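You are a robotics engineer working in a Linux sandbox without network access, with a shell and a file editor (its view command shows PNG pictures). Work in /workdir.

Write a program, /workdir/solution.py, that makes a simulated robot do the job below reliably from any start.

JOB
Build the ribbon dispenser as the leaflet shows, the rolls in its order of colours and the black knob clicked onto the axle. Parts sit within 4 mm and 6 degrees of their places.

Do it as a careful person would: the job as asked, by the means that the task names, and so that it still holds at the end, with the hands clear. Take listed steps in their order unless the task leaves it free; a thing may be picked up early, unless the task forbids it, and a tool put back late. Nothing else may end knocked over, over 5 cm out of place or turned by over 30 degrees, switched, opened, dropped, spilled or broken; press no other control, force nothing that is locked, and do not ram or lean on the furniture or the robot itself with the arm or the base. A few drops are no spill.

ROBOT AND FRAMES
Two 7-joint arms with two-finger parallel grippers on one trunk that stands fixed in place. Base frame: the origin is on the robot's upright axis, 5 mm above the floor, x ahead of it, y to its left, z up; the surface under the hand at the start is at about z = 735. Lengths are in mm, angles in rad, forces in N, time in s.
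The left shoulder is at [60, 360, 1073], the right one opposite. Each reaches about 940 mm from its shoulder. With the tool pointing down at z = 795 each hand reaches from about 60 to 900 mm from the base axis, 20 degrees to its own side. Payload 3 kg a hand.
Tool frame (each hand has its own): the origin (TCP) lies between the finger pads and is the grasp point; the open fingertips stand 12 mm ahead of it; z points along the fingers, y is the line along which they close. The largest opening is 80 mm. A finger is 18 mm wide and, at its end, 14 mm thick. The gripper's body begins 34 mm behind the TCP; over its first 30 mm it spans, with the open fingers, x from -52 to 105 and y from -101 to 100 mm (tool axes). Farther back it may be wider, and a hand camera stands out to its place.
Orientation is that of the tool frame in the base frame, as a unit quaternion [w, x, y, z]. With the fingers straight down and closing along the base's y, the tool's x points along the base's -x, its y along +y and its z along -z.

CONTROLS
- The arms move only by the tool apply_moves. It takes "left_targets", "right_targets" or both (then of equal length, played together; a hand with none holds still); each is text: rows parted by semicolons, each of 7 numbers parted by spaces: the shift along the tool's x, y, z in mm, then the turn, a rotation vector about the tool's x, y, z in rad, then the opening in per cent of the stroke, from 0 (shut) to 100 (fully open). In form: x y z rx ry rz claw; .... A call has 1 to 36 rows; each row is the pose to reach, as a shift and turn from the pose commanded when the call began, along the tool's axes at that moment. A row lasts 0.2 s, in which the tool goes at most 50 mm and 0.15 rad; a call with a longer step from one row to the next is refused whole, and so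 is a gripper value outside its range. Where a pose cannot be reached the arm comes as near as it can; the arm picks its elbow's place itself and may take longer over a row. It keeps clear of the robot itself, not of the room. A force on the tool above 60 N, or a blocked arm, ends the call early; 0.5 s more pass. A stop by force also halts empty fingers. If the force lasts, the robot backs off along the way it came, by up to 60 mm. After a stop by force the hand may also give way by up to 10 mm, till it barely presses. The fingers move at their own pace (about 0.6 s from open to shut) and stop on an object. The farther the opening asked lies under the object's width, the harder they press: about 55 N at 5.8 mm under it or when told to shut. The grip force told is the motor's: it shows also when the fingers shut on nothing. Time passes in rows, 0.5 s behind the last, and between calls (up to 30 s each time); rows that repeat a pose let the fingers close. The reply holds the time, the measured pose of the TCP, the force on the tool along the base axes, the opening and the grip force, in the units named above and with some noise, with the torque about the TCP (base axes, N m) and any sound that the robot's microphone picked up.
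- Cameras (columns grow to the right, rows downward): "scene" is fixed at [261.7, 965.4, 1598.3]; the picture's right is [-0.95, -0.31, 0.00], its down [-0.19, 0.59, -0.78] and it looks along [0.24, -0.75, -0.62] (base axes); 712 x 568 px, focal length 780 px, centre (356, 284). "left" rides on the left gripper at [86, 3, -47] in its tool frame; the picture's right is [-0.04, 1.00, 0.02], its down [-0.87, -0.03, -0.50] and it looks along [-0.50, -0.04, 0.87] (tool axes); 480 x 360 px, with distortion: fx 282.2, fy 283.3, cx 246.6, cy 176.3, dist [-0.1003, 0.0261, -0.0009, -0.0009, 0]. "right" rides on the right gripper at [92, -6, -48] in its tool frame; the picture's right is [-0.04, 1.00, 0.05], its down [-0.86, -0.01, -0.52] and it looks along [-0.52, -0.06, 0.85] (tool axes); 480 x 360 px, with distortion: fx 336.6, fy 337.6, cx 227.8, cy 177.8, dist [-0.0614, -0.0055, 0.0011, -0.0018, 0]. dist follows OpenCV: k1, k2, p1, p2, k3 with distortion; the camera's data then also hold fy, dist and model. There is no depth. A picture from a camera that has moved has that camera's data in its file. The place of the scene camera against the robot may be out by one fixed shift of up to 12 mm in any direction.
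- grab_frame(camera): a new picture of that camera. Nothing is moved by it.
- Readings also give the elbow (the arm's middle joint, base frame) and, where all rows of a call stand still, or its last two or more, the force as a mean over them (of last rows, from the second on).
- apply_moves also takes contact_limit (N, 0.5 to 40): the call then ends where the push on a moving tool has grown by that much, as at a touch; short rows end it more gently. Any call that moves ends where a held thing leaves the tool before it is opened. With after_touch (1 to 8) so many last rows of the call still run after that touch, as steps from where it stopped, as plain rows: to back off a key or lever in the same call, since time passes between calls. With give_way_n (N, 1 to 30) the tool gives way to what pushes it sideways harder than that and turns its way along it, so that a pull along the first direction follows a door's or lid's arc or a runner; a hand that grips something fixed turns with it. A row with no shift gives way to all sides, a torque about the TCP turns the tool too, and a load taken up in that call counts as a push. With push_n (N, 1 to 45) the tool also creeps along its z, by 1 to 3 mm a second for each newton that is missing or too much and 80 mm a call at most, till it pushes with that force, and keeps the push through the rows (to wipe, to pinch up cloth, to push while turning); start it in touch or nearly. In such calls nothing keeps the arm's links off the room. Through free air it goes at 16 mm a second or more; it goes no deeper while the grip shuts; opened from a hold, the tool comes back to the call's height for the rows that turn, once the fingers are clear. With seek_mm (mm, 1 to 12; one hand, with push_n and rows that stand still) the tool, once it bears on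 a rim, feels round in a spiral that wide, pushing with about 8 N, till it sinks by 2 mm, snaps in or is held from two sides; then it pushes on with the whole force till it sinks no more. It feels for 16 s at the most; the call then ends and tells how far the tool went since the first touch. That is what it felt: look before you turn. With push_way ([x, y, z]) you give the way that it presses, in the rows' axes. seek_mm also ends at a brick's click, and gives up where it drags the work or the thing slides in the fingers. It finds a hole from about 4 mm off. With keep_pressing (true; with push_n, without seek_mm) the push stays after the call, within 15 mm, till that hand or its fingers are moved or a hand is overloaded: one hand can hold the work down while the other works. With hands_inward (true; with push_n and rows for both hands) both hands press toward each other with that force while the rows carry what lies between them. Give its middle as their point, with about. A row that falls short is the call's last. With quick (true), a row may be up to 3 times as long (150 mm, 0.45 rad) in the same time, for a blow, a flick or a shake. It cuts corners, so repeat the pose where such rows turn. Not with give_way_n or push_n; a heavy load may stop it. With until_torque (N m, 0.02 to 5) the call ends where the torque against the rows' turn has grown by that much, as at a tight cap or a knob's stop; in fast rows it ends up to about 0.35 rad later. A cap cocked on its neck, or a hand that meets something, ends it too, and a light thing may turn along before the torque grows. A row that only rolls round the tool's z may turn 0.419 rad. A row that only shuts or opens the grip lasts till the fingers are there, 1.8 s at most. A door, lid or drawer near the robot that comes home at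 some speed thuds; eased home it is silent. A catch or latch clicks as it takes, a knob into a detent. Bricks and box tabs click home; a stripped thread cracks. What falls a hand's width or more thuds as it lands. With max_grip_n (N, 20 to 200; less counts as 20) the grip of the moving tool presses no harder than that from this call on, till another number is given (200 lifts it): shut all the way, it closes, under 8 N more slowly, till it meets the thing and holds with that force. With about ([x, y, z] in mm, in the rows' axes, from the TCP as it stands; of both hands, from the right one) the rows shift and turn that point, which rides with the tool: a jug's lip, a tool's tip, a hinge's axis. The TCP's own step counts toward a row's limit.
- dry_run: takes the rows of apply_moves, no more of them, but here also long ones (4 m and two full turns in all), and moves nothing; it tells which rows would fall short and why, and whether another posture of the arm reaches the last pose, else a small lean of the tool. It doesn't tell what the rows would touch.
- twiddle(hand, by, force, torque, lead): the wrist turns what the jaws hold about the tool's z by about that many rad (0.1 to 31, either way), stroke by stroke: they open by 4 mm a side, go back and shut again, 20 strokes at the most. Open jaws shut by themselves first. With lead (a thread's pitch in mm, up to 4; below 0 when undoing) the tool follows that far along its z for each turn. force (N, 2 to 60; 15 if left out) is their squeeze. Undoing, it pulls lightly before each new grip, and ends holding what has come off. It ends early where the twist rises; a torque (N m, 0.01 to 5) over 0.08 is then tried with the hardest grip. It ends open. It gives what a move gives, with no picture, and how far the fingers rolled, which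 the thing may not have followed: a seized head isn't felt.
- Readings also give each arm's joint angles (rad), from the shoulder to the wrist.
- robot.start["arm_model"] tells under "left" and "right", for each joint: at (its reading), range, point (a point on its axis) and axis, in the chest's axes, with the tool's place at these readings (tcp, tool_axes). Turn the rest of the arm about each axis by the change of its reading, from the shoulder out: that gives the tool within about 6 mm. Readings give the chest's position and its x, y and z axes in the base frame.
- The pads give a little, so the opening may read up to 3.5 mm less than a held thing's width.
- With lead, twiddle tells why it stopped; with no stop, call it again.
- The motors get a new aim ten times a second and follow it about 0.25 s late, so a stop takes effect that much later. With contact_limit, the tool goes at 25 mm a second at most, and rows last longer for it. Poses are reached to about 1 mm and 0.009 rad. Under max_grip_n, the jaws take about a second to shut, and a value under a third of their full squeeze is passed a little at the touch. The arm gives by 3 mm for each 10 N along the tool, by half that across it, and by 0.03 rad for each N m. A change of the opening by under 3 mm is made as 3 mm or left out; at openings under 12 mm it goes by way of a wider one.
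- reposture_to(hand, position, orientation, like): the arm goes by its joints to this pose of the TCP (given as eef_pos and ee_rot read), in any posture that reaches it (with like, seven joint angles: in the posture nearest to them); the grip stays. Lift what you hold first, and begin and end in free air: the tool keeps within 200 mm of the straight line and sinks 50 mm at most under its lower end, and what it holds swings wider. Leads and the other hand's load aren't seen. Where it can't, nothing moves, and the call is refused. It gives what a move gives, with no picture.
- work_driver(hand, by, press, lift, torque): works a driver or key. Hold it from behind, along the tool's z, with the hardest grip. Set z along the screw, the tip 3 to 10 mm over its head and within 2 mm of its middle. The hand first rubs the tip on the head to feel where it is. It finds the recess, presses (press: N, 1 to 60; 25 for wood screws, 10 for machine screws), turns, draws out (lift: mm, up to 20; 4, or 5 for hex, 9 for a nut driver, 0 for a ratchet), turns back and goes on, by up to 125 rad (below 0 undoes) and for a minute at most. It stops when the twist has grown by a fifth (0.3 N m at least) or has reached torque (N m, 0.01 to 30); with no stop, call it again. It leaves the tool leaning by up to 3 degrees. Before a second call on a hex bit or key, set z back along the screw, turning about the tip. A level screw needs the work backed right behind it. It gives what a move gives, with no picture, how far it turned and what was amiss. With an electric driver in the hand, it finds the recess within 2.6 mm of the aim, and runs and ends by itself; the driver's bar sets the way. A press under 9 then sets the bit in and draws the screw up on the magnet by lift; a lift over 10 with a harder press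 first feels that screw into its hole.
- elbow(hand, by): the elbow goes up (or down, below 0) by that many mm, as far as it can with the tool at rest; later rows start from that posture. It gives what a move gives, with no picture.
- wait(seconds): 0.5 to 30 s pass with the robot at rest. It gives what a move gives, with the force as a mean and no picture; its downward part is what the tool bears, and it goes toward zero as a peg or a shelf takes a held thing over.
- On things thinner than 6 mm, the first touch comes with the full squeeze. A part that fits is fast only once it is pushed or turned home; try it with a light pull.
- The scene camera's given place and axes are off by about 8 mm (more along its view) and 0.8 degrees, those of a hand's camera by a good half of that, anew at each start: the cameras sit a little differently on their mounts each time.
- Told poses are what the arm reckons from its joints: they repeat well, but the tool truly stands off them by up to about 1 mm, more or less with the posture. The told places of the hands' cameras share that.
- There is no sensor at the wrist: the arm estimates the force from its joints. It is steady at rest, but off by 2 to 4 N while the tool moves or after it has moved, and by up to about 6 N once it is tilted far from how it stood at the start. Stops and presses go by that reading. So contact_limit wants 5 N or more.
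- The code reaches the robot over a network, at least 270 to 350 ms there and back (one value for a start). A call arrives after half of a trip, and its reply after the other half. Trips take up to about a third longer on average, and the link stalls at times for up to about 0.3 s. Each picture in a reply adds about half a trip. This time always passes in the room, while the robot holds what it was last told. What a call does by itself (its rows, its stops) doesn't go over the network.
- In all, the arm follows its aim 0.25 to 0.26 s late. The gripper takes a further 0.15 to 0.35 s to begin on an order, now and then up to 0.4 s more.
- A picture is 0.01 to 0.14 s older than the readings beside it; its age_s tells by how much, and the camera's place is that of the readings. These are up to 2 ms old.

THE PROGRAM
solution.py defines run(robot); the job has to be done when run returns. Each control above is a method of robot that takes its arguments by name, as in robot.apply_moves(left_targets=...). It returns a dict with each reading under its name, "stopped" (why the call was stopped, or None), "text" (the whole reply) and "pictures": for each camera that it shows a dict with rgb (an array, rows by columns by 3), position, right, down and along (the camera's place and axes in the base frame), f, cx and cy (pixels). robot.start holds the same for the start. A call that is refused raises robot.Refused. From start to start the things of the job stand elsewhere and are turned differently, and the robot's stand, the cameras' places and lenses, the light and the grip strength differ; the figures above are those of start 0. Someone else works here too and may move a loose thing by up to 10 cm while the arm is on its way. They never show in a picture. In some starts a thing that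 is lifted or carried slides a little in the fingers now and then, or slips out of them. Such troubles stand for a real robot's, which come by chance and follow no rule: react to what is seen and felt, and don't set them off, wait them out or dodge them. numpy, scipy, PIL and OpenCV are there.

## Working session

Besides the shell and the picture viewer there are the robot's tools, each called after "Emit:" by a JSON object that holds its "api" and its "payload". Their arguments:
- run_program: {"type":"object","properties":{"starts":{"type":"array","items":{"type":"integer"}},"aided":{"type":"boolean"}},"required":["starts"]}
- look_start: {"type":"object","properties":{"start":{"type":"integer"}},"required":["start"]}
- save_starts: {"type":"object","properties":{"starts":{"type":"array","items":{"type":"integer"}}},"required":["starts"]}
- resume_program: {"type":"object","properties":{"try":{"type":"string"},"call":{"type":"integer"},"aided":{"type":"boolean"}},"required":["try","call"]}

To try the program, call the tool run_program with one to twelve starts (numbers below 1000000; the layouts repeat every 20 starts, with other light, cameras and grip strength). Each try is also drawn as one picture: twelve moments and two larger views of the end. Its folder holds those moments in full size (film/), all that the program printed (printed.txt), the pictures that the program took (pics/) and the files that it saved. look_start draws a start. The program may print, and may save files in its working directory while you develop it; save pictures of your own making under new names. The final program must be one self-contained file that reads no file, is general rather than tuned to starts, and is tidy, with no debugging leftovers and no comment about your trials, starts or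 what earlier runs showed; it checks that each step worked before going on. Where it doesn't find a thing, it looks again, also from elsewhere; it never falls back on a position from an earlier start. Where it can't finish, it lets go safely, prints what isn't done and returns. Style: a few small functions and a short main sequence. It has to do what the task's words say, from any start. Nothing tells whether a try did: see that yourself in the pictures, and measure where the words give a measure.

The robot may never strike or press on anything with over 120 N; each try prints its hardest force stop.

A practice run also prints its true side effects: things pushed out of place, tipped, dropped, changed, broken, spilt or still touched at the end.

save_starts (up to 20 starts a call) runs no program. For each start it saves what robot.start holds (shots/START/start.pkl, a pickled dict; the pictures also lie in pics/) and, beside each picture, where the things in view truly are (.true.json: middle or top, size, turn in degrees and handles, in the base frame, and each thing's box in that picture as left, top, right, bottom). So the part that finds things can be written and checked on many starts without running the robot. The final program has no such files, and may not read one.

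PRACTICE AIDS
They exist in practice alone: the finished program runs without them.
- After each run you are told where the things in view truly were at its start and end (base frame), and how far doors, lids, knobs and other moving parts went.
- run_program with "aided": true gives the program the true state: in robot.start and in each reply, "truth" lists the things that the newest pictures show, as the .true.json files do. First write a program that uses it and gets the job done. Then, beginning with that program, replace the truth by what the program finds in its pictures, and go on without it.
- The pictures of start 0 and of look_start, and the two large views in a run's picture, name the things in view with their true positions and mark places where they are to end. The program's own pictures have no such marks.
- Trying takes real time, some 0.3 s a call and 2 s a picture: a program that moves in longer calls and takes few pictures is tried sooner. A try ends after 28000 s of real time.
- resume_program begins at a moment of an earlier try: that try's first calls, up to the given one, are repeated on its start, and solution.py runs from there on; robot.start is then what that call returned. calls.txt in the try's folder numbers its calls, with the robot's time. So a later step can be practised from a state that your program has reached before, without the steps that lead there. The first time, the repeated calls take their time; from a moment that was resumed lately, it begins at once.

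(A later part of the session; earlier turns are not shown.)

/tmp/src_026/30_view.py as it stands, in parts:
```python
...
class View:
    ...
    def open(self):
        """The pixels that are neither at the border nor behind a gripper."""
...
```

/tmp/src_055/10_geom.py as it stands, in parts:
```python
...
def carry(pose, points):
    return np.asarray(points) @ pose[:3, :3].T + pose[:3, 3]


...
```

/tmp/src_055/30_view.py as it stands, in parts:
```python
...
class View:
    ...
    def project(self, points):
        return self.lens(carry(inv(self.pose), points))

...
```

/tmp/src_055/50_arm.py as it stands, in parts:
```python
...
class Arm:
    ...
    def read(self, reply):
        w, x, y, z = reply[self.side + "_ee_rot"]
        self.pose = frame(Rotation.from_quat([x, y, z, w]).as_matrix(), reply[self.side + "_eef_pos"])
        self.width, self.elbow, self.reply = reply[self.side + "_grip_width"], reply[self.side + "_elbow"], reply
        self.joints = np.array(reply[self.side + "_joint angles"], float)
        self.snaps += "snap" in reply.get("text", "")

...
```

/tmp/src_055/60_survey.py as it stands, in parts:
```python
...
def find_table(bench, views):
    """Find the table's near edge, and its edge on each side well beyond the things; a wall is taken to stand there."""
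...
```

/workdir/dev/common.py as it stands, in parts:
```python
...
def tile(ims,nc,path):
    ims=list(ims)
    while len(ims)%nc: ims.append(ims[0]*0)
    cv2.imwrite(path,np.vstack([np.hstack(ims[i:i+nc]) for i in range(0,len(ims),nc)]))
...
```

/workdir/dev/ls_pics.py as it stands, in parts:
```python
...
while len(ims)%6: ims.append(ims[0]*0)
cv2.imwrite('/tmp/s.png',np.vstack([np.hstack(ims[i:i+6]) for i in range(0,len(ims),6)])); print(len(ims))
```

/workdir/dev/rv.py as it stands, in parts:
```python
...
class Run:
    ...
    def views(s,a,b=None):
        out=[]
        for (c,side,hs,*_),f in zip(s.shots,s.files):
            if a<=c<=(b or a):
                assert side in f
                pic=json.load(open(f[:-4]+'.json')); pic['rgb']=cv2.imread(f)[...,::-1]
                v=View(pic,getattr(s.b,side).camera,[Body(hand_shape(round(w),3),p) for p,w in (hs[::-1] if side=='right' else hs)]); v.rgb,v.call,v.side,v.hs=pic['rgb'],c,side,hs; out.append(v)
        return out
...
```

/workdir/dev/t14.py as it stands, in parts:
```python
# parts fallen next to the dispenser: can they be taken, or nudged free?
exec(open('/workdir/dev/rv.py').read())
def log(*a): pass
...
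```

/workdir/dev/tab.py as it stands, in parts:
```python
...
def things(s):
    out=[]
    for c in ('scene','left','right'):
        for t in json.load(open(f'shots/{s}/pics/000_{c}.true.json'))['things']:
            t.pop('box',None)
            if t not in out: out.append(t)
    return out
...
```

View /workdir/runs/056_start231/film.png

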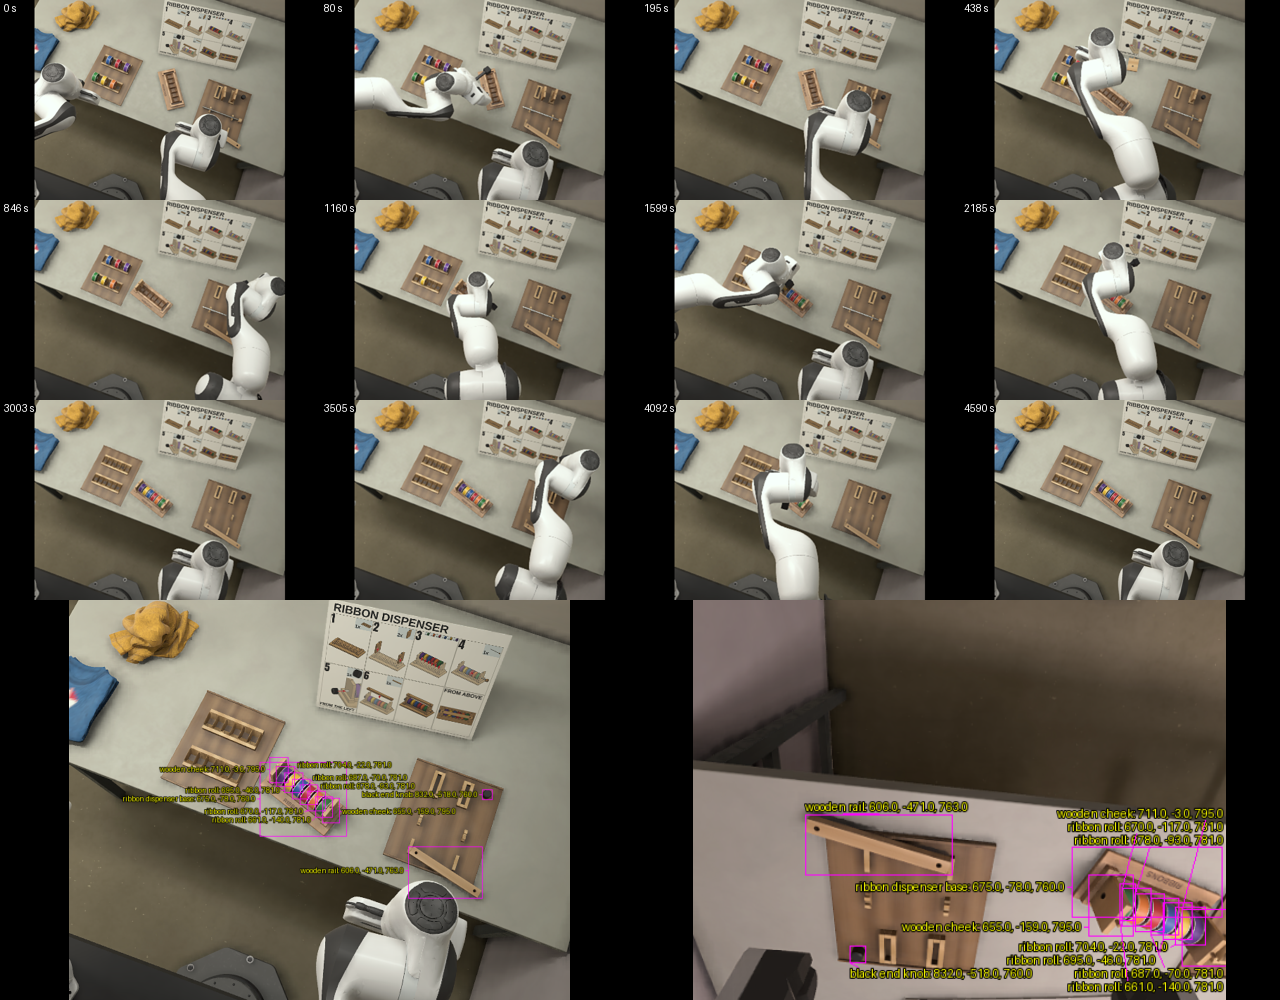

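```bash
cd /workdir; grep -H "edges" runs/056_*/log.txt | sed 's#runs/056_start##;s#/log.txt:# #'; grep "stops so far" runs/056_start231/log.txt | sed 's/.*\]\[//' | tr -d ']' | awk '{if(NR==1||$2>mx)mx=$2; if(NR==1||$2<mn)mn=$2} END{print NR,"stops, y from",mn,"to",mx}'; grep -H "cpu" runs/056_*/log.txt | cut -c6-; cat > /tmp/w2.py <<'E'
exec(open('/workdir/dev/rv.py').read())
def log(*a): pass
ims=[]
for d in sys.argv[1:]:
    r=Run(d); b=r.b; vs=r.views(0,r.shots[9][0]); b.things=b.things[1:4]; find_table(b,vs)
    for v in vs[5:7]:
        im=np.ascontiguousarray(v.rgb[...,::-1])
        for o in b.off_table[:3]:
            for p in v.project(carry(o.pose,np.c_[-700:701:15]*X)): cv2.circle(im,tuple(map(int,np.clip(p,-999,999))),2,(0,0,255),-1)
        im=np.ascontiguousarray(cv2.resize(im,(320,240),interpolation=cv2.INTER_AREA)[::-1,::-1]); cv2.putText(im,d,(3,14),0,.45,(0,255,255)); ims.append(im)
tile(ims,4,'/tmp/s.png')
E
python3 /tmp/w2.py 056_start231 046_start151 045_start156 051_start194
```

```text
227 [28 37s] edges [750.  576.   -3.5] [ 750.  -760.   176.5] [521.    0.   86.5]
227 [85 164s] edges [ 750.  1000.    -4.5] [ 750.  -750.   176.5] [521.    0.   86.5]
230 [28 41s] edges [750.  788.   -4.5] [ 750.  -742.   175.5] [521.   0.  85.]
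230 [82 154s] edges [750.  796.   -4.5] [ 750. -746.  175.] [524.    0.   85.5]
231 [28 41s] edges [750.  730.   -1.5] [ 750.  -554.   178.5] [545.   0.  88.]
231 [96 178s] edges [750.  730.   -1.5] [  750. -1000.   177.] [548.   0.  88.]
233 [28 38s] edges [750.  900.    3.5] [ 750.  -644.  -175.5] [494.    0.   94.5]
233 [88 177s] edges [750.  900.    4.5] [ 750.  -640.  -175.5] [497.    0.   94.5]
238 [28 45s] edges [750.  758.   -0.5] [  750.  -1000.    178.5] [554.    0.   89.5]
238 [114 226s] edges [750.  750.   -0.5] [  750. -1000.   179.] [200.   0.  90.]
238 [166 343s] edges [750. 758.  -1.] [  750. -1000.   179.] [200.   0.  90.]
76 stops, y from -752. to -711.
056_start227/log.txt:[1618 3345s] cpu 691.33 rss 955
056_start230/log.txt:[942 1920s] cpu 365.62 rss 564
056_start231/log.txt:[2452 4590s] cpu 891.06 rss 974
056_start233/log.txt:[2057 3970s] cpu 822.29 rss 557
056_start238/log.txt:[2489 4898s] cpu 918.29 rss 561
```

View /tmp/s.png

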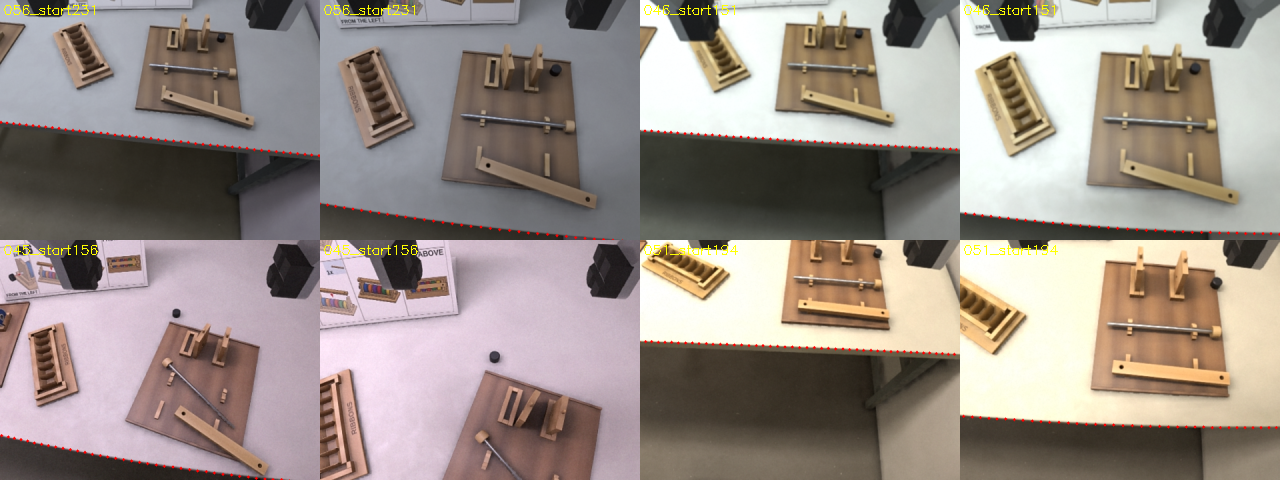

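```bash
cd /workdir && sed -n 1,12p src/50_arm.py; sed -n 108,138p src/50_arm.py
```

```text
# ---------------------------------------------------------------- arms

STROKE = 80.0
HOME_X, HOME_Y = 410, 365
ROW_MM, ROW_DEGREES, MOST_ROWS = 42.0, 7.5, 23
JOINT_BULGE = 125
HAND_EXTREMES = np.array([(x, y, z, 1) for x, y in ((110, 0), (-60, 0), (0, 103), (0, -103)) for z in (-35, -230)])


class Trouble(Exception):
    """A step did not work."""

        return place - (72 + 75 * np.abs(axis[..., 2:])) * Z

    def room(self, points):
        """How far points are from the wall on this arm's side."""
        return -carry(inv(self.wall), points)[..., 1]

    def cramp(self, poses, reach):
        """How nearly the wrist is folded back to its end, and how far the elbow swings out, at a reach to the wrist."""
        along, ahead, distance = poses[..., :3, 2], unit(reach * [1, 1, 0]), np.linalg.norm(reach, axis=-1)
        slope = np.arcsin(-reach[..., 2] / distance) + np.arccos(np.minimum(distance / 786 + 60.6 / distance, 1))
        fold = slope - np.arctan2(-along[..., 2], (along * ahead).sum(-1))
        inward = self.sign * np.cross(along, ahead)[..., 2]
        swing = (55 + 400 * np.clip(inward, 0, 0.35)) * ramp(distance, 380, 320)
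        return ramp(fold, 0.15, 0.4) * ramp(np.abs(inward), 0.3, 0.15), swing

    def strain(self, poses):
        """How awkward poses are for this arm; infinite where they are out of its reach."""
        place, _, roll = self.wrist(poses)
        reach = place - self.shoulder
        distance, (folded, swing) = np.linalg.norm(reach, axis=-1), self.cramp(poses, reach)
        strain = 3 * ramp(distance, 660, 718) + 3 * ramp(distance, 310, 235) + 3 * ramp(np.abs(roll), 100, 160)
        room, elbow_room = self.room(place), self.room(self.shoulder + 0.3 * reach) - swing
        strain += 2 * ramp(room - JOINT_BULGE, 75, 15) + 4 * ramp(elbow_room - JOINT_BULGE, 50, -30) + 20 * folded
        beyond = (distance > 718) | (distance < 235) | (np.abs(roll) > 160) | (room < JOINT_BULGE + 15)
        extremes = np.swapaxes(poses[..., :3, :] @ HAND_EXTREMES.T, -1, -2)
        at_other_home = (extremes[..., 0] < HOME_X + 115) & (self.sign * extremes[..., 1] < 150 - HOME_Y)
        beyond |= (at_other_home | (self.room(extremes) < 15)).any(-1)
        for missed in self.missed:
            beyond |= np.all(np.linalg.norm(poses - missed, axis=-2) < [0.15, 0.15, 0.15, 40], axis=-1)
        return np.where(beyond, np.inf, strain)
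```

```bash
cd /workdir && echo 233; grep -E "rail|TROUBLE|thud" runs/056_start233/log.txt | grep -v follow | cut -c1-150 | awk -F'[[ ]' '$2>590' | head -42; echo 227; grep -v follow runs/056_start227/log.txt | awk -F'[[ ]' '$2>220 && $2<720' | grep -v "find base\|checkpoint" | cut -c1-150 | head -44
```

```text
233
[600 1249s]    move: {} heard: thud, thud, thud r[-1.3  -1.2  -1.8   0.22 -0.25  0.08][ 656. -269.  875.]
[602 1252s] TROUBLE the right arm fell short (practice drop)
[713 1474s]    move: {} heard: thud r[ 0.1  -1.5   2.1   0.17 -0.12  0.07][ 697. -295.  875.]
[715 1477s] TROUBLE the right arm fell short (practice drop)
[855 1746s] find rail s0.48 e[ 405.7 -142.3  748.1] False 25 0.27 [ 573.7 -305.3  757.1] [ 0.25 -0.97  0.  ]
[865 1766s] find rail s0.57 e[419.  146.2 766.3] True 150 0.29 [587.  -16.8 775.3] [-0.05  0.99 -0.14]
[924 1879s] find rail s0.37 e[ 535.7 -165.3  758.1] False 60 0.20 [ 703.7 -328.3  767.1] [0.94 0.31 0.1 ]
[960 1949s] find rail s0.57 e[722.6  19.  843.9] True 60 0.28 [ 890.6 -144.   852.9] [ 0.75 -0.43 -0.5 ]
[970 1965s] find rail s0.61 e[432.7 171.8 750.2] False 25 0.00 [600.7   8.8 759.2] [ 0.09 -1.    0.  ]
[970 1965s] TROUBLE no way was found to take the rail
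[997 2016s] find rail s0.56 e[421.4 167.8 749.5] True 25 0.31 [589.4   4.8 758.5] [ 0.1  -0.99 -0.01]
[1008 2038s] find rail s0.65 e[426.  185.2 761.4] True 150 0.30 [594.   22.2 770.4] [-0.09  1.    0.01]
[1043 2105s] find rail s0.56 e[532.4 482.4 748.2] False 60 0.00 [700.4 319.4 757.2] [-0.08 -1.    0.03]
[1102 2214s] find rail s0.44 e[649.5 843.5 770.9] False 60 0.32 [817.5 680.5 779.9] [-0.01  0.93 -0.36]
[1112 2232s] find rail s0.57 e[423.7 180.5 743.9] False 25 0.00 [591.7  17.5 752.9] [ 0.09 -1.   -0.  ]
[1112 2232s] TROUBLE no way was found to take the rail
[1160 2313s] find rail s0.69 e[434.1 175.  747.9] False 25 0.00 [602.1  12.  756.9] [ 0.09 -1.    0.01]
[1169 2328s] find rail s0.55 e[427.8 174.5 761.4] True 150 0.34 [595.8  11.5 770.4] [ 0.13 -0.99 -0.07]
[1204 2396s] find rail s0.59 e[422.  186.2 766.2] True 60 0.31 [590.   23.2 775.2] [-0.09  1.    0.  ]
[1240 2460s] find rail s0.54 e[725.2  16.8 845.9] True 60 0.31 [ 893.2 -146.2  854.9] [ 0.76 -0.45 -0.47]
[1275 2522s] find rail s0.50 e[635.5 815.4 739.3] False 60 0.31 [803.5 652.4 748.3] [-0.35  0.93 -0.  ]
[1285 2541s] find rail s0.58 e[432.8 178.6 749.5] False 25 0.00 [600.8  15.6 758.5] [ 0.1  -0.99 -0.02]
[1285 2541s] TROUBLE no way was found to take the rail
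[1307 2580s] find rail s0.55 e[426.2 181.1 749.9] True 25 0.29 [594.2  18.1 758.9] [ 0.09 -1.   -0.  ]
[1316 2597s] find rail s0.53 e[427.8 176.7 761.1] True 150 0.30 [595.8  13.7 770.1] [-0.09  1.    0.01]
[1351 2665s] find rail s0.59 e[428.7 170.9 767.4] True 60 0.26 [596.7   7.9 776.4] [ 0.09 -1.    0.  ]
[1387 2733s] find rail s0.55 e[726.8  30.9 843.1] True 60 0.28 [ 894.8 -132.1  852.1] [ 0.76 -0.5  -0.41]
[1423 2798s] find rail s0.38 e[629.6 839.5 743.7] False 60 0.24 [797.6 676.5 752.7] [-0.34  0.94 -0.01]
[1433 2817s] find rail s0.57 e[426.5 177.  749.5] True 25 0.29 [594.5  14.  758.5] [-0.09  1.    0.  ]
[1433 2817s] nudge rail s0.57 e[426.5 177.  751.5] [594.48  13.99 777.23] [562.66  28.55 777.23]
[1449 2855s] find rail s0.61 e[422.4 184.  743.6] False 25 0.00 [590.4  21.  752.6] [ 0.09 -1.   -0.01]
[1458 2872s] find rail s0.57 e[421.  181.4 759.7] True 150 0.26 [589.   18.4 768.7] [-0.09  1.    0.  ]
[1518 2989s] find rail s0.58 e[736.5  40.6 837.7] True 60 0.31 [ 904.5 -122.4  846.7] [ 0.66 -0.66 -0.36]
[1554 3053s] find rail s0.42 e[677.2 753.7 755.3] False 60 0.24 [845.2 590.7 764.3] [-0.96 -0.23  0.15]
[1566 3075s] find rail s0.45 e[753.4  47.7 810.9] False 25 0.22 [ 921.4 -115.3  819.9] [-0.18 -0.98  0.12]
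[1566 3075s] TROUBLE no way was found to take the rail
[1618 3158s] find rail s0.49 e[713.1  24.  837. ] False 25 0.26 [ 881.1 -139.   846. ] [ 0.71 -0.54 -0.46]
[1628 3173s] find rail s0.56 e[736.8  40.4 837.9] True 150 0.27 [ 904.8 -122.6  846.9] [ 0.65 -0.67 -0.35]
[1665 3242s] find rail s0.50 e[734.5  55.4 822.4] False 60 0.28 [ 902.5 -107.6  831.4] [ 0.58 -0.75 -0.31]
[1701 3306s] find rail s0.42 e[ 529.2 -165.8  755.2] False 60 0.19 [ 697.2 -328.8  764.2] [0.96 0.26 0.08]
[1737 3374s] find rail s0.42 e[652.  838.6 763. ] False 60 0.32 [820.  675.6 772. ] [-0.18  0.95 -0.25]
[1749 3395s] find rail s0.48 e[746.5  49.4 813.2] False 25 0.26 [ 914.5 -113.6  822.2] [-0.21 -0.96  0.17]
227
[221 486s]    move: {} heard: thud r[-0.2  -1.3   1.    0.07  0.09  0.27][ 694. -154.  942.]
[221 486s] DROP right cheek [ 694. -154.  942.] [157.  30. 200.]
[223 490s] TROUBLE the right arm fell short (practice drop)
[247 531s] find right cheek s0.32 e[-88.9 167.7  29.9] False 25 0.11 [ 657.4 -115.3  793.6] [ 0.07 -0.91 -0.4 ]
[257 550s] find right cheek s0.91 e[0.6 0.4 0.2] True 150 0.65 [ 748.1 -275.7  759.2] [-0.26  0.08 -0.96]
[267 573s] find right cheek s0.96 e[0.6 0.1 0.3] True 25 0.72 [ 748.1 -276.   759.3] [-0.26  0.08 -0.96]
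[267 573s] nudge right cheek s0.96 e[0.6 0.1 1.1] [ 794.32 -290.14  778.56] [ 751.29 -276.98  778.56]
[283 612s] find right cheek s0.58 e[-0.5  0.6  0.4] True 25 0.46 [ 748.  -275.5  759.3] [ 0.05 -0.03 -1.  ]
[293 631s] find right cheek s0.93 e[-0.2  0.1  0. ] True 150 0.68 [ 748.3 -276.   759. ] [-0.25  0.08 -0.96]
[303 654s] find right cheek s0.96 e[-0.3 -0.   0.3] True 25 0.71 [ 748.2 -276.1  759.3] [-0.26  0.08 -0.96]
[303 654s] nudge right cheek s0.96 e[-0.3 -0.   1. ] [ 794.47 -290.25  778.52] [ 751.44 -277.1   778.52]
[319 693s] find right cheek s0.81 e[-1.8  0.5  1.4] True 25 0.64 [ 746.7 -275.6  760.4] [-0.26  0.08 -0.96]
[319 693s] nudge right cheek s0.81 e[-1.8  0.5  1.4] [ 792.91 -289.77  778.74] [ 749.88 -276.61  778.74]
[335 731s] find right cheek s0.85 e[3.5 9.9 0.1] True 25 0.61 [ 748.  -276.   759.1] [-0.26  0.07 -0.96]
[338 743s] TROUBLE no way was found to take the right cheek
[387 816s] find right cheek s0.95 e[ 0.6  0.1 -0.2] True 25 0.71 [ 748.  -276.   758.8] [-0.26  0.08 -0.96]
[387 816s] nudge right cheek s0.95 e[0.6 0.1 0.9] [ 794.34 -290.16  778.47] [ 751.31 -277.01  778.47]
[402 853s] find right cheek s0.95 e[0.4 0.  0.1] True 25 0.70 [ 747.9 -276.1  759.1] [-0.26  0.08 -0.96]
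[402 853s] nudge right cheek s0.95 e[0.4 0.  0.9] [ 794.14 -290.21  778.45] [ 751.11 -277.06  778.45]
[417 890s] find right cheek s0.96 e[ 0.3 -0.1  0.4] True 25 0.69 [ 747.8 -276.2  759.3] [-0.26  0.07 -0.96]
[417 890s] nudge right cheek s0.96 e[ 0.3 -0.1  1. ] [ 794.09 -290.31  778.43] [ 751.06 -277.16  778.43]
[432 927s] find right cheek s0.95 e[0.5 0.  0.1] True 25 0.70 [ 747.9 -276.1  759.1] [-0.26  0.07 -0.96]
[435 940s] TROUBLE no way was found to take the right cheek
[459 978s] find right cheek s0.96 e[0.5 0.  0.1] True 25 0.71 [ 748.  -276.1  759.1] [-0.26  0.08 -0.96]
[459 978s] nudge right cheek s0.96 e[0.5 0.  0.9] [ 794.27 -290.23  778.41] [ 751.23 -277.07  778.41]
[474 1016s] find right cheek s0.96 e[0.4 0.1 0.2] True 25 0.69 [ 747.9 -276.   759.2] [-0.26  0.07 -0.96]
[474 1016s] nudge right cheek s0.96 e[0.4 0.1 0.9] [ 794.16 -290.18  778.39] [ 751.12 -277.03  778.39]
[489 1053s] find right cheek s0.96 e[0.5 0.2 0.1] True 25 0.69 [ 748.  -275.9  759.1] [-0.26  0.07 -0.96]
[489 1053s] nudge right cheek s0.96 e[0.5 0.2 0.9] [ 794.22 -290.07  778.37] [ 751.19 -276.91  778.37]
[504 1090s] find right cheek s0.86 e[ 3.3 10.   0.3] True 25 0.61 [ 747.8 -275.9  759.3] [-0.26  0.07 -0.96]
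[507 1103s] TROUBLE no way was found to take the right cheek
[556 1179s] find right cheek s0.95 e[0.5 0.  0.1] True 25 0.71 [ 747.9 -276.   759.1] [-0.26  0.08 -0.96]
[556 1179s] nudge right cheek s0.95 e[0.5 0.  0.9] [ 794.22 -290.2   778.35] [ 751.19 -277.04  778.35]
[571 1217s] find right cheek s0.96 e[0.4 0.  0.1] True 25 0.70 [ 747.9 -276.1  759.1] [-0.26  0.08 -0.96]
[571 1217s] nudge right cheek s0.96 e[0.4 0.  0.9] [ 794.16 -290.22  778.34] [ 751.13 -277.06  778.34]
[586 1254s] find right cheek s0.95 e[0.4 0.  0.2] True 25 0.69 [ 747.9 -276.1  759.2] [-0.26  0.07 -0.96]
[586 1254s] nudge right cheek s0.95 e[0.4 0.  0.9] [ 794.13 -290.2   778.32] [ 751.1  -277.05  778.32]
[601 1292s] find right cheek s0.95 e[ 0.4 -0.   0.2] True 25 0.69 [ 747.9 -276.1  759.2] [-0.26  0.07 -0.96]
[604 1305s] TROUBLE no way was found to take the right cheek
[628 1344s] find right cheek s0.95 e[ 0.4 -0.1  0.2] True 25 0.71 [ 747.9 -276.2  759.2] [-0.26  0.08 -0.96]
[628 1344s] nudge right cheek s0.95 e[ 0.4 -0.1  0.8] [ 794.19 -290.37  778.3 ] [ 751.16 -277.21  778.3 ]
[643 1381s] find right cheek s0.95 e[ 0.3 -0.   0.3] True 25 0.69 [ 747.8 -276.1  759.3] [-0.26  0.07 -0.96]
[643 1381s] nudge right cheek s0.95 e[ 0.3 -0.   0.8] [ 794.05 -290.28  778.29] [ 751.02 -277.12  778.29]
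[658 1419s] find right cheek s0.85 e[3.4 9.9 0.1] True 25 0.61 [ 747.9 -276.   759.1] [-0.26  0.07 -0.96]
```

```bash
cd /workdir && echo 238; head -22 runs/056_start238/log.txt | cut -c1-130; grep -v follow runs/056_start238/log.txt | awk -F'[[ ]' '$2>950' | grep -v "checkpoint" | cut -c1-150 | head -16
```

```text
238
[28 45s] find base s0.60 True 300 0.53 [ 692.1 -106.9  728.8] [ 0.97 -0.25  0.  ]
[28 45s] find leaflet s0.86 True 300 0.38 [1086.4 -102.7  722.9] [ 0.19 -0.98  0.  ]
[28 45s] edges [750.  758.   -0.5] [  750.  -1000.    178.5] [554.    0.   89.5]
[79 160s] felt -8.06
[82 170s] felt -8.86
[85 180s] felt -8.76
[88 184s] after feel base s0.17
[88 184s] TROUBLE in survey
[114 226s] find base s0.72 True 300 0.51 [659.1 -19.3 735.5] [ 0.97 -0.26  0.  ]
[114 226s] find leaflet s0.80 True 300 0.41 [1102.2  -99.6  721.1] [ 0.19 -0.98  0.  ]
[114 226s] edges [750.  750.   -0.5] [  750. -1000.   179.] [200.   0.  90.]
[162 335s]    move: {'contact_limit': 6} stopped in row 9 (right hand): touch;  r[ 0.8   0.    1.   -0.17  0.07  0.16][656. -64. 7
[163 337s] felt 0.79
[166 343s] after feel base s0.92
[166 343s] find board s0.74 True 300 0.53 [734.8 189.3 732.6] [-0.01 -1.   -0.  ]
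[166 343s] find board s0.74 True 300 0.52 [ 736.8 -438.6  732. ] [-0.08 -1.    0.  ]
[166 343s] edges [750. 758.  -1.] [  750. -1000.   179.] [200.   0.  90.]
[190 404s] find blue roll s1.01 e[-0.1  0.3  1.1] True 230 0.40 [794.9 175.3 764.1] [-0.02 -1.    0.01]
[190 404s] find purple roll s1.00 e[-0.1 -0.   1.6] True 230 0.41 [681.9 254.  764.6] [0.01 1.   0.  ]
[190 404s] find green roll s1.05 e[-0.4  0.2  0.8] True 230 0.38 [680.6 151.2 764.8] [ 0.01  1.   -0.01]
[190 404s] find orange roll s1.09 e[ 0.2 -0.1  1.7] True 230 0.28 [795.2 226.9 764.7] [-0.01 -1.   -0.  ]
[190 404s] find yellow roll s1.01 e[-0.   1.1  1.4] True 230 0.24 [794.  125.1 764.4] [-0.01  1.    0.04]
[957 2017s] DROP rail [634. -48. 896.] [ -0.  -0. 163.]
[958 2018s]    move: {} heard: thud, thud r[-1.   -0.9  -2.1  -0.03 -0.27  0.12][634. -48. 935.]
[959 2020s] TROUBLE the right arm fell short (practice drop)
[972 2039s] find base s0.89 e[0.7 0.6 0.9] True 25 0.36 [634.6 -47.9 732.2] [ 0.06 -1.    0.  ]
[982 2060s] find rail s0.50 e[-32.9  16.8 765.2] False 25 0.30 [599.1 -46.2 762.2] [-0.1   0.99  0.04]
[993 2083s] find rail s0.60 e[-41.4  12.8 755.5] True 150 0.31 [590.6 -50.2 752.5] [-0.06  1.    0.  ]
[1029 2154s] find rail s0.51 e[-34.   10.6 753. ] False 60 0.00 [598.  -52.4 750. ] [ 0.06 -1.    0.01]
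[1064 2221s] find rail s0.56 e[ 346.  -185.3  815.9] True 60 0.31 [ 978.  -248.3  812.9] [ 0.79 -0.48 -0.39]
[1099 2287s] find rail s0.43 e[331.  565.2 741.7] False 60 0.32 [963.  502.2 738.7] [ 0.64 -0.77 -0.  ]
[1110 2309s] find rail s0.53 e[-29.8  10.  752.7] False 25 0.00 [602.2 -53.  749.7] [-0.07  1.    0.02]
[1110 2309s] nudge rail s0.53 e[-41.4  12.8 756.8] [ 599.05 -170.39  774.56] [ 595.91 -125.5   774.56]
[1125 2343s] find rail s0.63 e[-30.1  -8.  775. ] True 25 0.43 [601.9 -71.  772. ] [-0.06  1.   -0.  ]
[1134 2359s] find rail s0.50 e[-35.1  12.9 752.3] False 150 0.00 [596.9 -50.1 749.3] [-0.06  1.    0.01]
[1169 2429s] find rail s0.55 e[-33.    9.8 750.2] False 60 0.00 [599.  -53.2 747.2] [ 0.08 -1.   -0.04]
[1204 2496s] find rail s0.50 e[327.9 106.9 910.9] False 60 0.26 [959.9  43.9 907.9] [-0.94 -0.33  0.08]
[1239 2560s] find rail s0.44 e[331.3 580.5 748.1] False 60 0.32 [963.3 517.5 745.1] [-0.33  0.94 -0.03]
```

```bash
cd /workdir && wc -l src/*.py && cat dev/final.sh dev/mk.sh && cat src/55_bench.py
```

```text
    78 src/10_geom.py
   158 src/20_shape.py
   105 src/25_kit.py
   161 src/30_view.py
   175 src/35_fit.py
   147 src/40_parts.py
   233 src/50_arm.py
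   195 src/55_bench.py
   192 src/60_survey.py
   118 src/65_track.py
   177 src/70_plan.py
   155 src/80_hand.py
   246 src/90_steps.py
  2140 total
#!/bin/bash
cd /workdir; cat src/*.py | grep -vE '^\s*(log|checkpoint)\(' | python3 -c "import sys; print(sys.stdin.read().rstrip())" > solution.py; python3 dev/undef.py; wc -l solution.py; awk 'length>120{print FILENAME": "FNR": "length": "$0}' solution.py
#!/bin/bash
cd /workdir; cat src/*.py dev/debug.py "$@" > solution.py; python3 dev/undef.py
# ---------------------------------------------------------------- moving about over the table

MIDDLE = np.array([680.0, 0.0, 735.0])
HEADROOM = 112.0


class Relief:
    """The height of the things on the table, on a grid of 1 mm."""

    corner, size = np.array([150, -900]), np.array([1200, 1800])

    def __init__(self, bodies, floor):
        self.heights = np.full(self.size, floor, np.float32)
        for body in bodies:
            for planes, corners in zip(body.shape.planes, np.split(body.corners, body.shape.breaks)):
                self.add(planes @ inv(body.pose), corners[:, :2] - self.corner)

    def add(self, planes, corners):
        (x0, y0), (x1, y1) = np.clip([corners.min(0), corners.max(0) + 1], 0, self.size).astype(int)
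        cells = np.moveaxis(np.mgrid[x0:x1, y0:y1], 0, 2) + self.corner
        slope = planes[:, 2] + 1e-9
        crossing = -(cells @ planes[:, :2].T + planes[:, 3]) / slope
        top, bottom = crossing[..., slope > 0].min(2), crossing[..., slope < 0].max(2)
        self.heights[x0:x1, y0:y1] = np.maximum(self.heights[x0:x1, y0:y1], top * (top > bottom))

    def grown(self, margin):
        new = copy.copy(self)
        new.heights = (cv2.dilate if margin > 0 else cv2.erode)(self.heights, np.ones([2 * abs(margin) + 1] * 2))
        return new

    def roomy(self):
        return self.grown(3)

    def wide(self):
        return self.grown(10)

    def vast(self):
        return self.grown(70)

    def lean(self):
        return self.grown(-3)

    def gaps(self, poses, points):
        """How high points are above the relief, for each of many poses."""
        x, y, z = (np.float32(poses[:, k, :3]) @ points.T + np.float32(poses[:, k, 3:]) for k in range(3))
        cells = [np.clip(v + (0.5 - c), 0, n - 1).astype(np.int32) for v, c, n in zip((x, y), self.corner, self.size)]
        return z - self.heights[tuple(cells)]

    def least_gaps(self, poses, points):
        return np.concatenate([self.gaps(some, points).min(1) for some in np.array_split(poses, len(poses) // 999 + 1)])

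    def clears(self, poses, points, least=0.0):
        clear = np.ones(len(poses), bool)
        for some in np.split(points, range(84, len(points), 400)):
            clear[clear] = self.least_gaps(poses[clear], some) >= least
        return clear


class Ground(Relief):
    """What a thing that is looked for may lie on, and the spaces in which it cannot be."""

    def __init__(self, bodies, floor, barred):
        super().__init__(bodies, floor)
        self.barred = barred

    def allows(self, poses):
        return np.all([space.depth(poses[..., :3, 3]) < 0 for space in self.barred], axis=0)

    def misfit(self, poses, shape, slack):
        """By how much more than the slack a shape would float above the ground or, below 0, be sunk in it."""
        points = np.vstack([shape.samples(50)[:, :3], shape.samples(9)[:, :3] / 4])
        sunk = np.minimum(self.lean.least_gaps(poses, points) + slack, 0)
        return sunk + np.maximum(self.roomy.least_gaps(poses, points) - slack - 40, 0)


class Bench:
    """The two arms and what is known of the things before them."""

    def __init__(self, robot):
        self.robot = robot
        self.arms = self.left, self.right = Arm(robot, "left"), Arm(robot, "right")
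        self.left.other, self.right.other = self.right, self.left
        self.things, self.table, self.scale = [], MIDDLE[2], 1.0
        self.base, self.leaflet, self.boards, self.off_table = None, None, [], []

    def load(self, arm):
        return next((thing for thing in self.things if thing.holder is arm), None)

    def besides(self, *bodies):
        return [thing for thing in self.things if thing not in bodies and thing.holder not in filter(None, bodies)]

    def relief(self, part):
        return Relief(self.besides(part), self.table)

    def airspace(self, arm):
        """What an arm has to stay above on its way: the level of all parts, the leaflet, the other hand."""
        tall = [thing for thing in self.besides(self.load(arm)) if thing.corners[:, 2].max() > self.table + HEADROOM]
        return Relief(tall + [arm.other.hand()], self.table + HEADROOM).grown(22)

    def bulk(self, arm):
        """Points on an arm's hand and on what it holds."""
        part = self.load(arm)
        points = hand_shape(STROKE).edges[::8, :3]
        return np.float32(np.vstack([points, carry(part.offset, part.points[::3])]) if part else points)

    def above(self, pose, height=130):
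        return shift(z=max(0, self.table + height - pose[2, 3])) @ pose

    def travel(self, arm, target, *onward):
        """Take an arm up, across and down to a pose, provided that it can also go on from there."""
        way = self.open_route(arm, target, onward)
        if not way and arm.twisted:
            self.park(arm)
            way = self.open_route(arm, target, onward)
        if way:
            arm.go(*way)
        if not way or onward and not arm.tuck_in(arm.way(onward, 0.5)):
            arm.missed += [target, *onward]
            raise Trouble(f"the {arm.side} arm found no way")

    def open_route(self, arm, target, onward):
        return next((way for way in itertools.islice(self.routes(arm, target), 3) if arm.reaches(*way, *onward)), None)

    def routes(self, arm, target):
        """The lowest clear way to a pose, then ways that swing nearer to the robot."""
        airspace, bulk = self.airspace(arm), self.bulk(arm)
        for back in (0, 120, 240):
            for height in (130, 160, 200, 260, 340):
                up, over = self.above(arm.aim, height), self.above(target, height)
                way = [up, *[shift(-back * ramp(pose[0, 3], 350, 750)) @ pose for pose in (up, over) if back], over]
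                if airspace.clears(np.array(arm.way(way, 0.5)[len(arm.way([up], 0.5)):]), bulk).all():
                    yield way + [target]
                    break

    def park(self, *arms):
        """Take arms home; one that holds something waits over the table, so that nothing can fall to the floor."""
        for arm in arms:
            if self.load(arm):
                board = self.boards[self.arms.index(arm)]
                wait = shift(board.pose[0, 3], HOME_Y * arm.sign, self.table + 190) @ aimed(0)
                arm.move(*next(self.routes(arm, wait), [self.above(arm.aim, 190)]))
                if arm.twisted:
                    self.untwist(arm, shift(z=100) @ wait)
            elif gap(arm.aim, arm.home)[0] > 5:
                ways = itertools.chain(self.routes(arm, arm.porch), self.routes(arm, arm.home))
                arm.move(*next(ways, [self.above(arm.aim, 300)]))
                self.untwist(arm, arm.home)

    def untwist(self, arm, pose):
        """Take an arm to a pose in its usual posture, once it is well up in the air."""
        if arm.pose[2, 3] < self.table + 185:
            arm.move(self.above(arm.aim, 200))
        if arm.pose[2, 3] > self.table + HEADROOM + 55:
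            arm.reposture(pose, arm.posture)

    def picture(self, arm):
        picture = self.robot.grab_frame(camera=arm.side)["pictures"][arm.side]
        return View(picture, arm.camera, [arm.hand(3), arm.other.hand(3)])

    def look(self, arm, point, directions, distance=170, past=(), unlike=()):
        """Take a picture of a point, about along one of the directions, past some bodies, unlike other directions."""
        turns = [aimed(yaw, lean) for yaw in range(0, 360, 15) for lean in (-40, -28, -15, 0, 15, 30)]
        aims = [inv(shift(*carry(arm.camera.mount, np.array([0, -0.1, 1]) * (distance + more))))
                for more in (0, 40, 90, 150, 250)]
        poses = (shift(*point) @ np.array(turns)[:, None] @ np.array(aims)).reshape(-1, 4, 4)
        sights = point - (poses @ arm.camera.mount)[:, :3, 3]
        cost = (arm.strain(poses) + np.linalg.norm(sights, axis=1) / 60
                + 3 * np.arccos(0.999 * (unit(sights) @ unit(np.array(directions)).T).max(1))
                + 2 * sum(ramp(unit(sights) @ unit(direction), 0.92, 1) for direction in unlike)
                + 10 * sum(body.hides(point, point - sights) for body in past)
                + 20 * ramp(arm.sign * (poses[:, 1] - arm.other.pose[1]) @ [0, 0, -180, 1], 280, 200))
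        cost[~self.airspace(arm).clears(poses, self.bulk(arm), 5)] = np.inf
        for choice in np.argsort(cost)[:min(6, np.isfinite(cost).sum())]:
            with contextlib.suppress(Trouble):
                self.travel(arm, poses[choice])
                return self.picture(arm)
        raise Trouble(f"the {arm.side} arm found no place to look from")

    def look_around(self, arm, point, yaws, distance, past=(), slant=27):
        """Pictures of a point from several sides; the yaws count from the arm's bearing to it."""
        self.park(arm.other)
        bearing, views = heading(point - arm.shoulder), []
        for yaw in yaws:
            unlike = [point - view.pose[:3, 3] for view in views] + [-Z] * (slant > 20)
            views.append(self.look(arm, point, [aimed(bearing + yaw, -slant)[:3, 2]], distance, past, unlike))
        return views

    def nearest(self, point):
        return min(self.arms, key=lambda arm: np.linalg.norm(point - arm.shoulder) + 1000 * bool(self.load(arm)))
```

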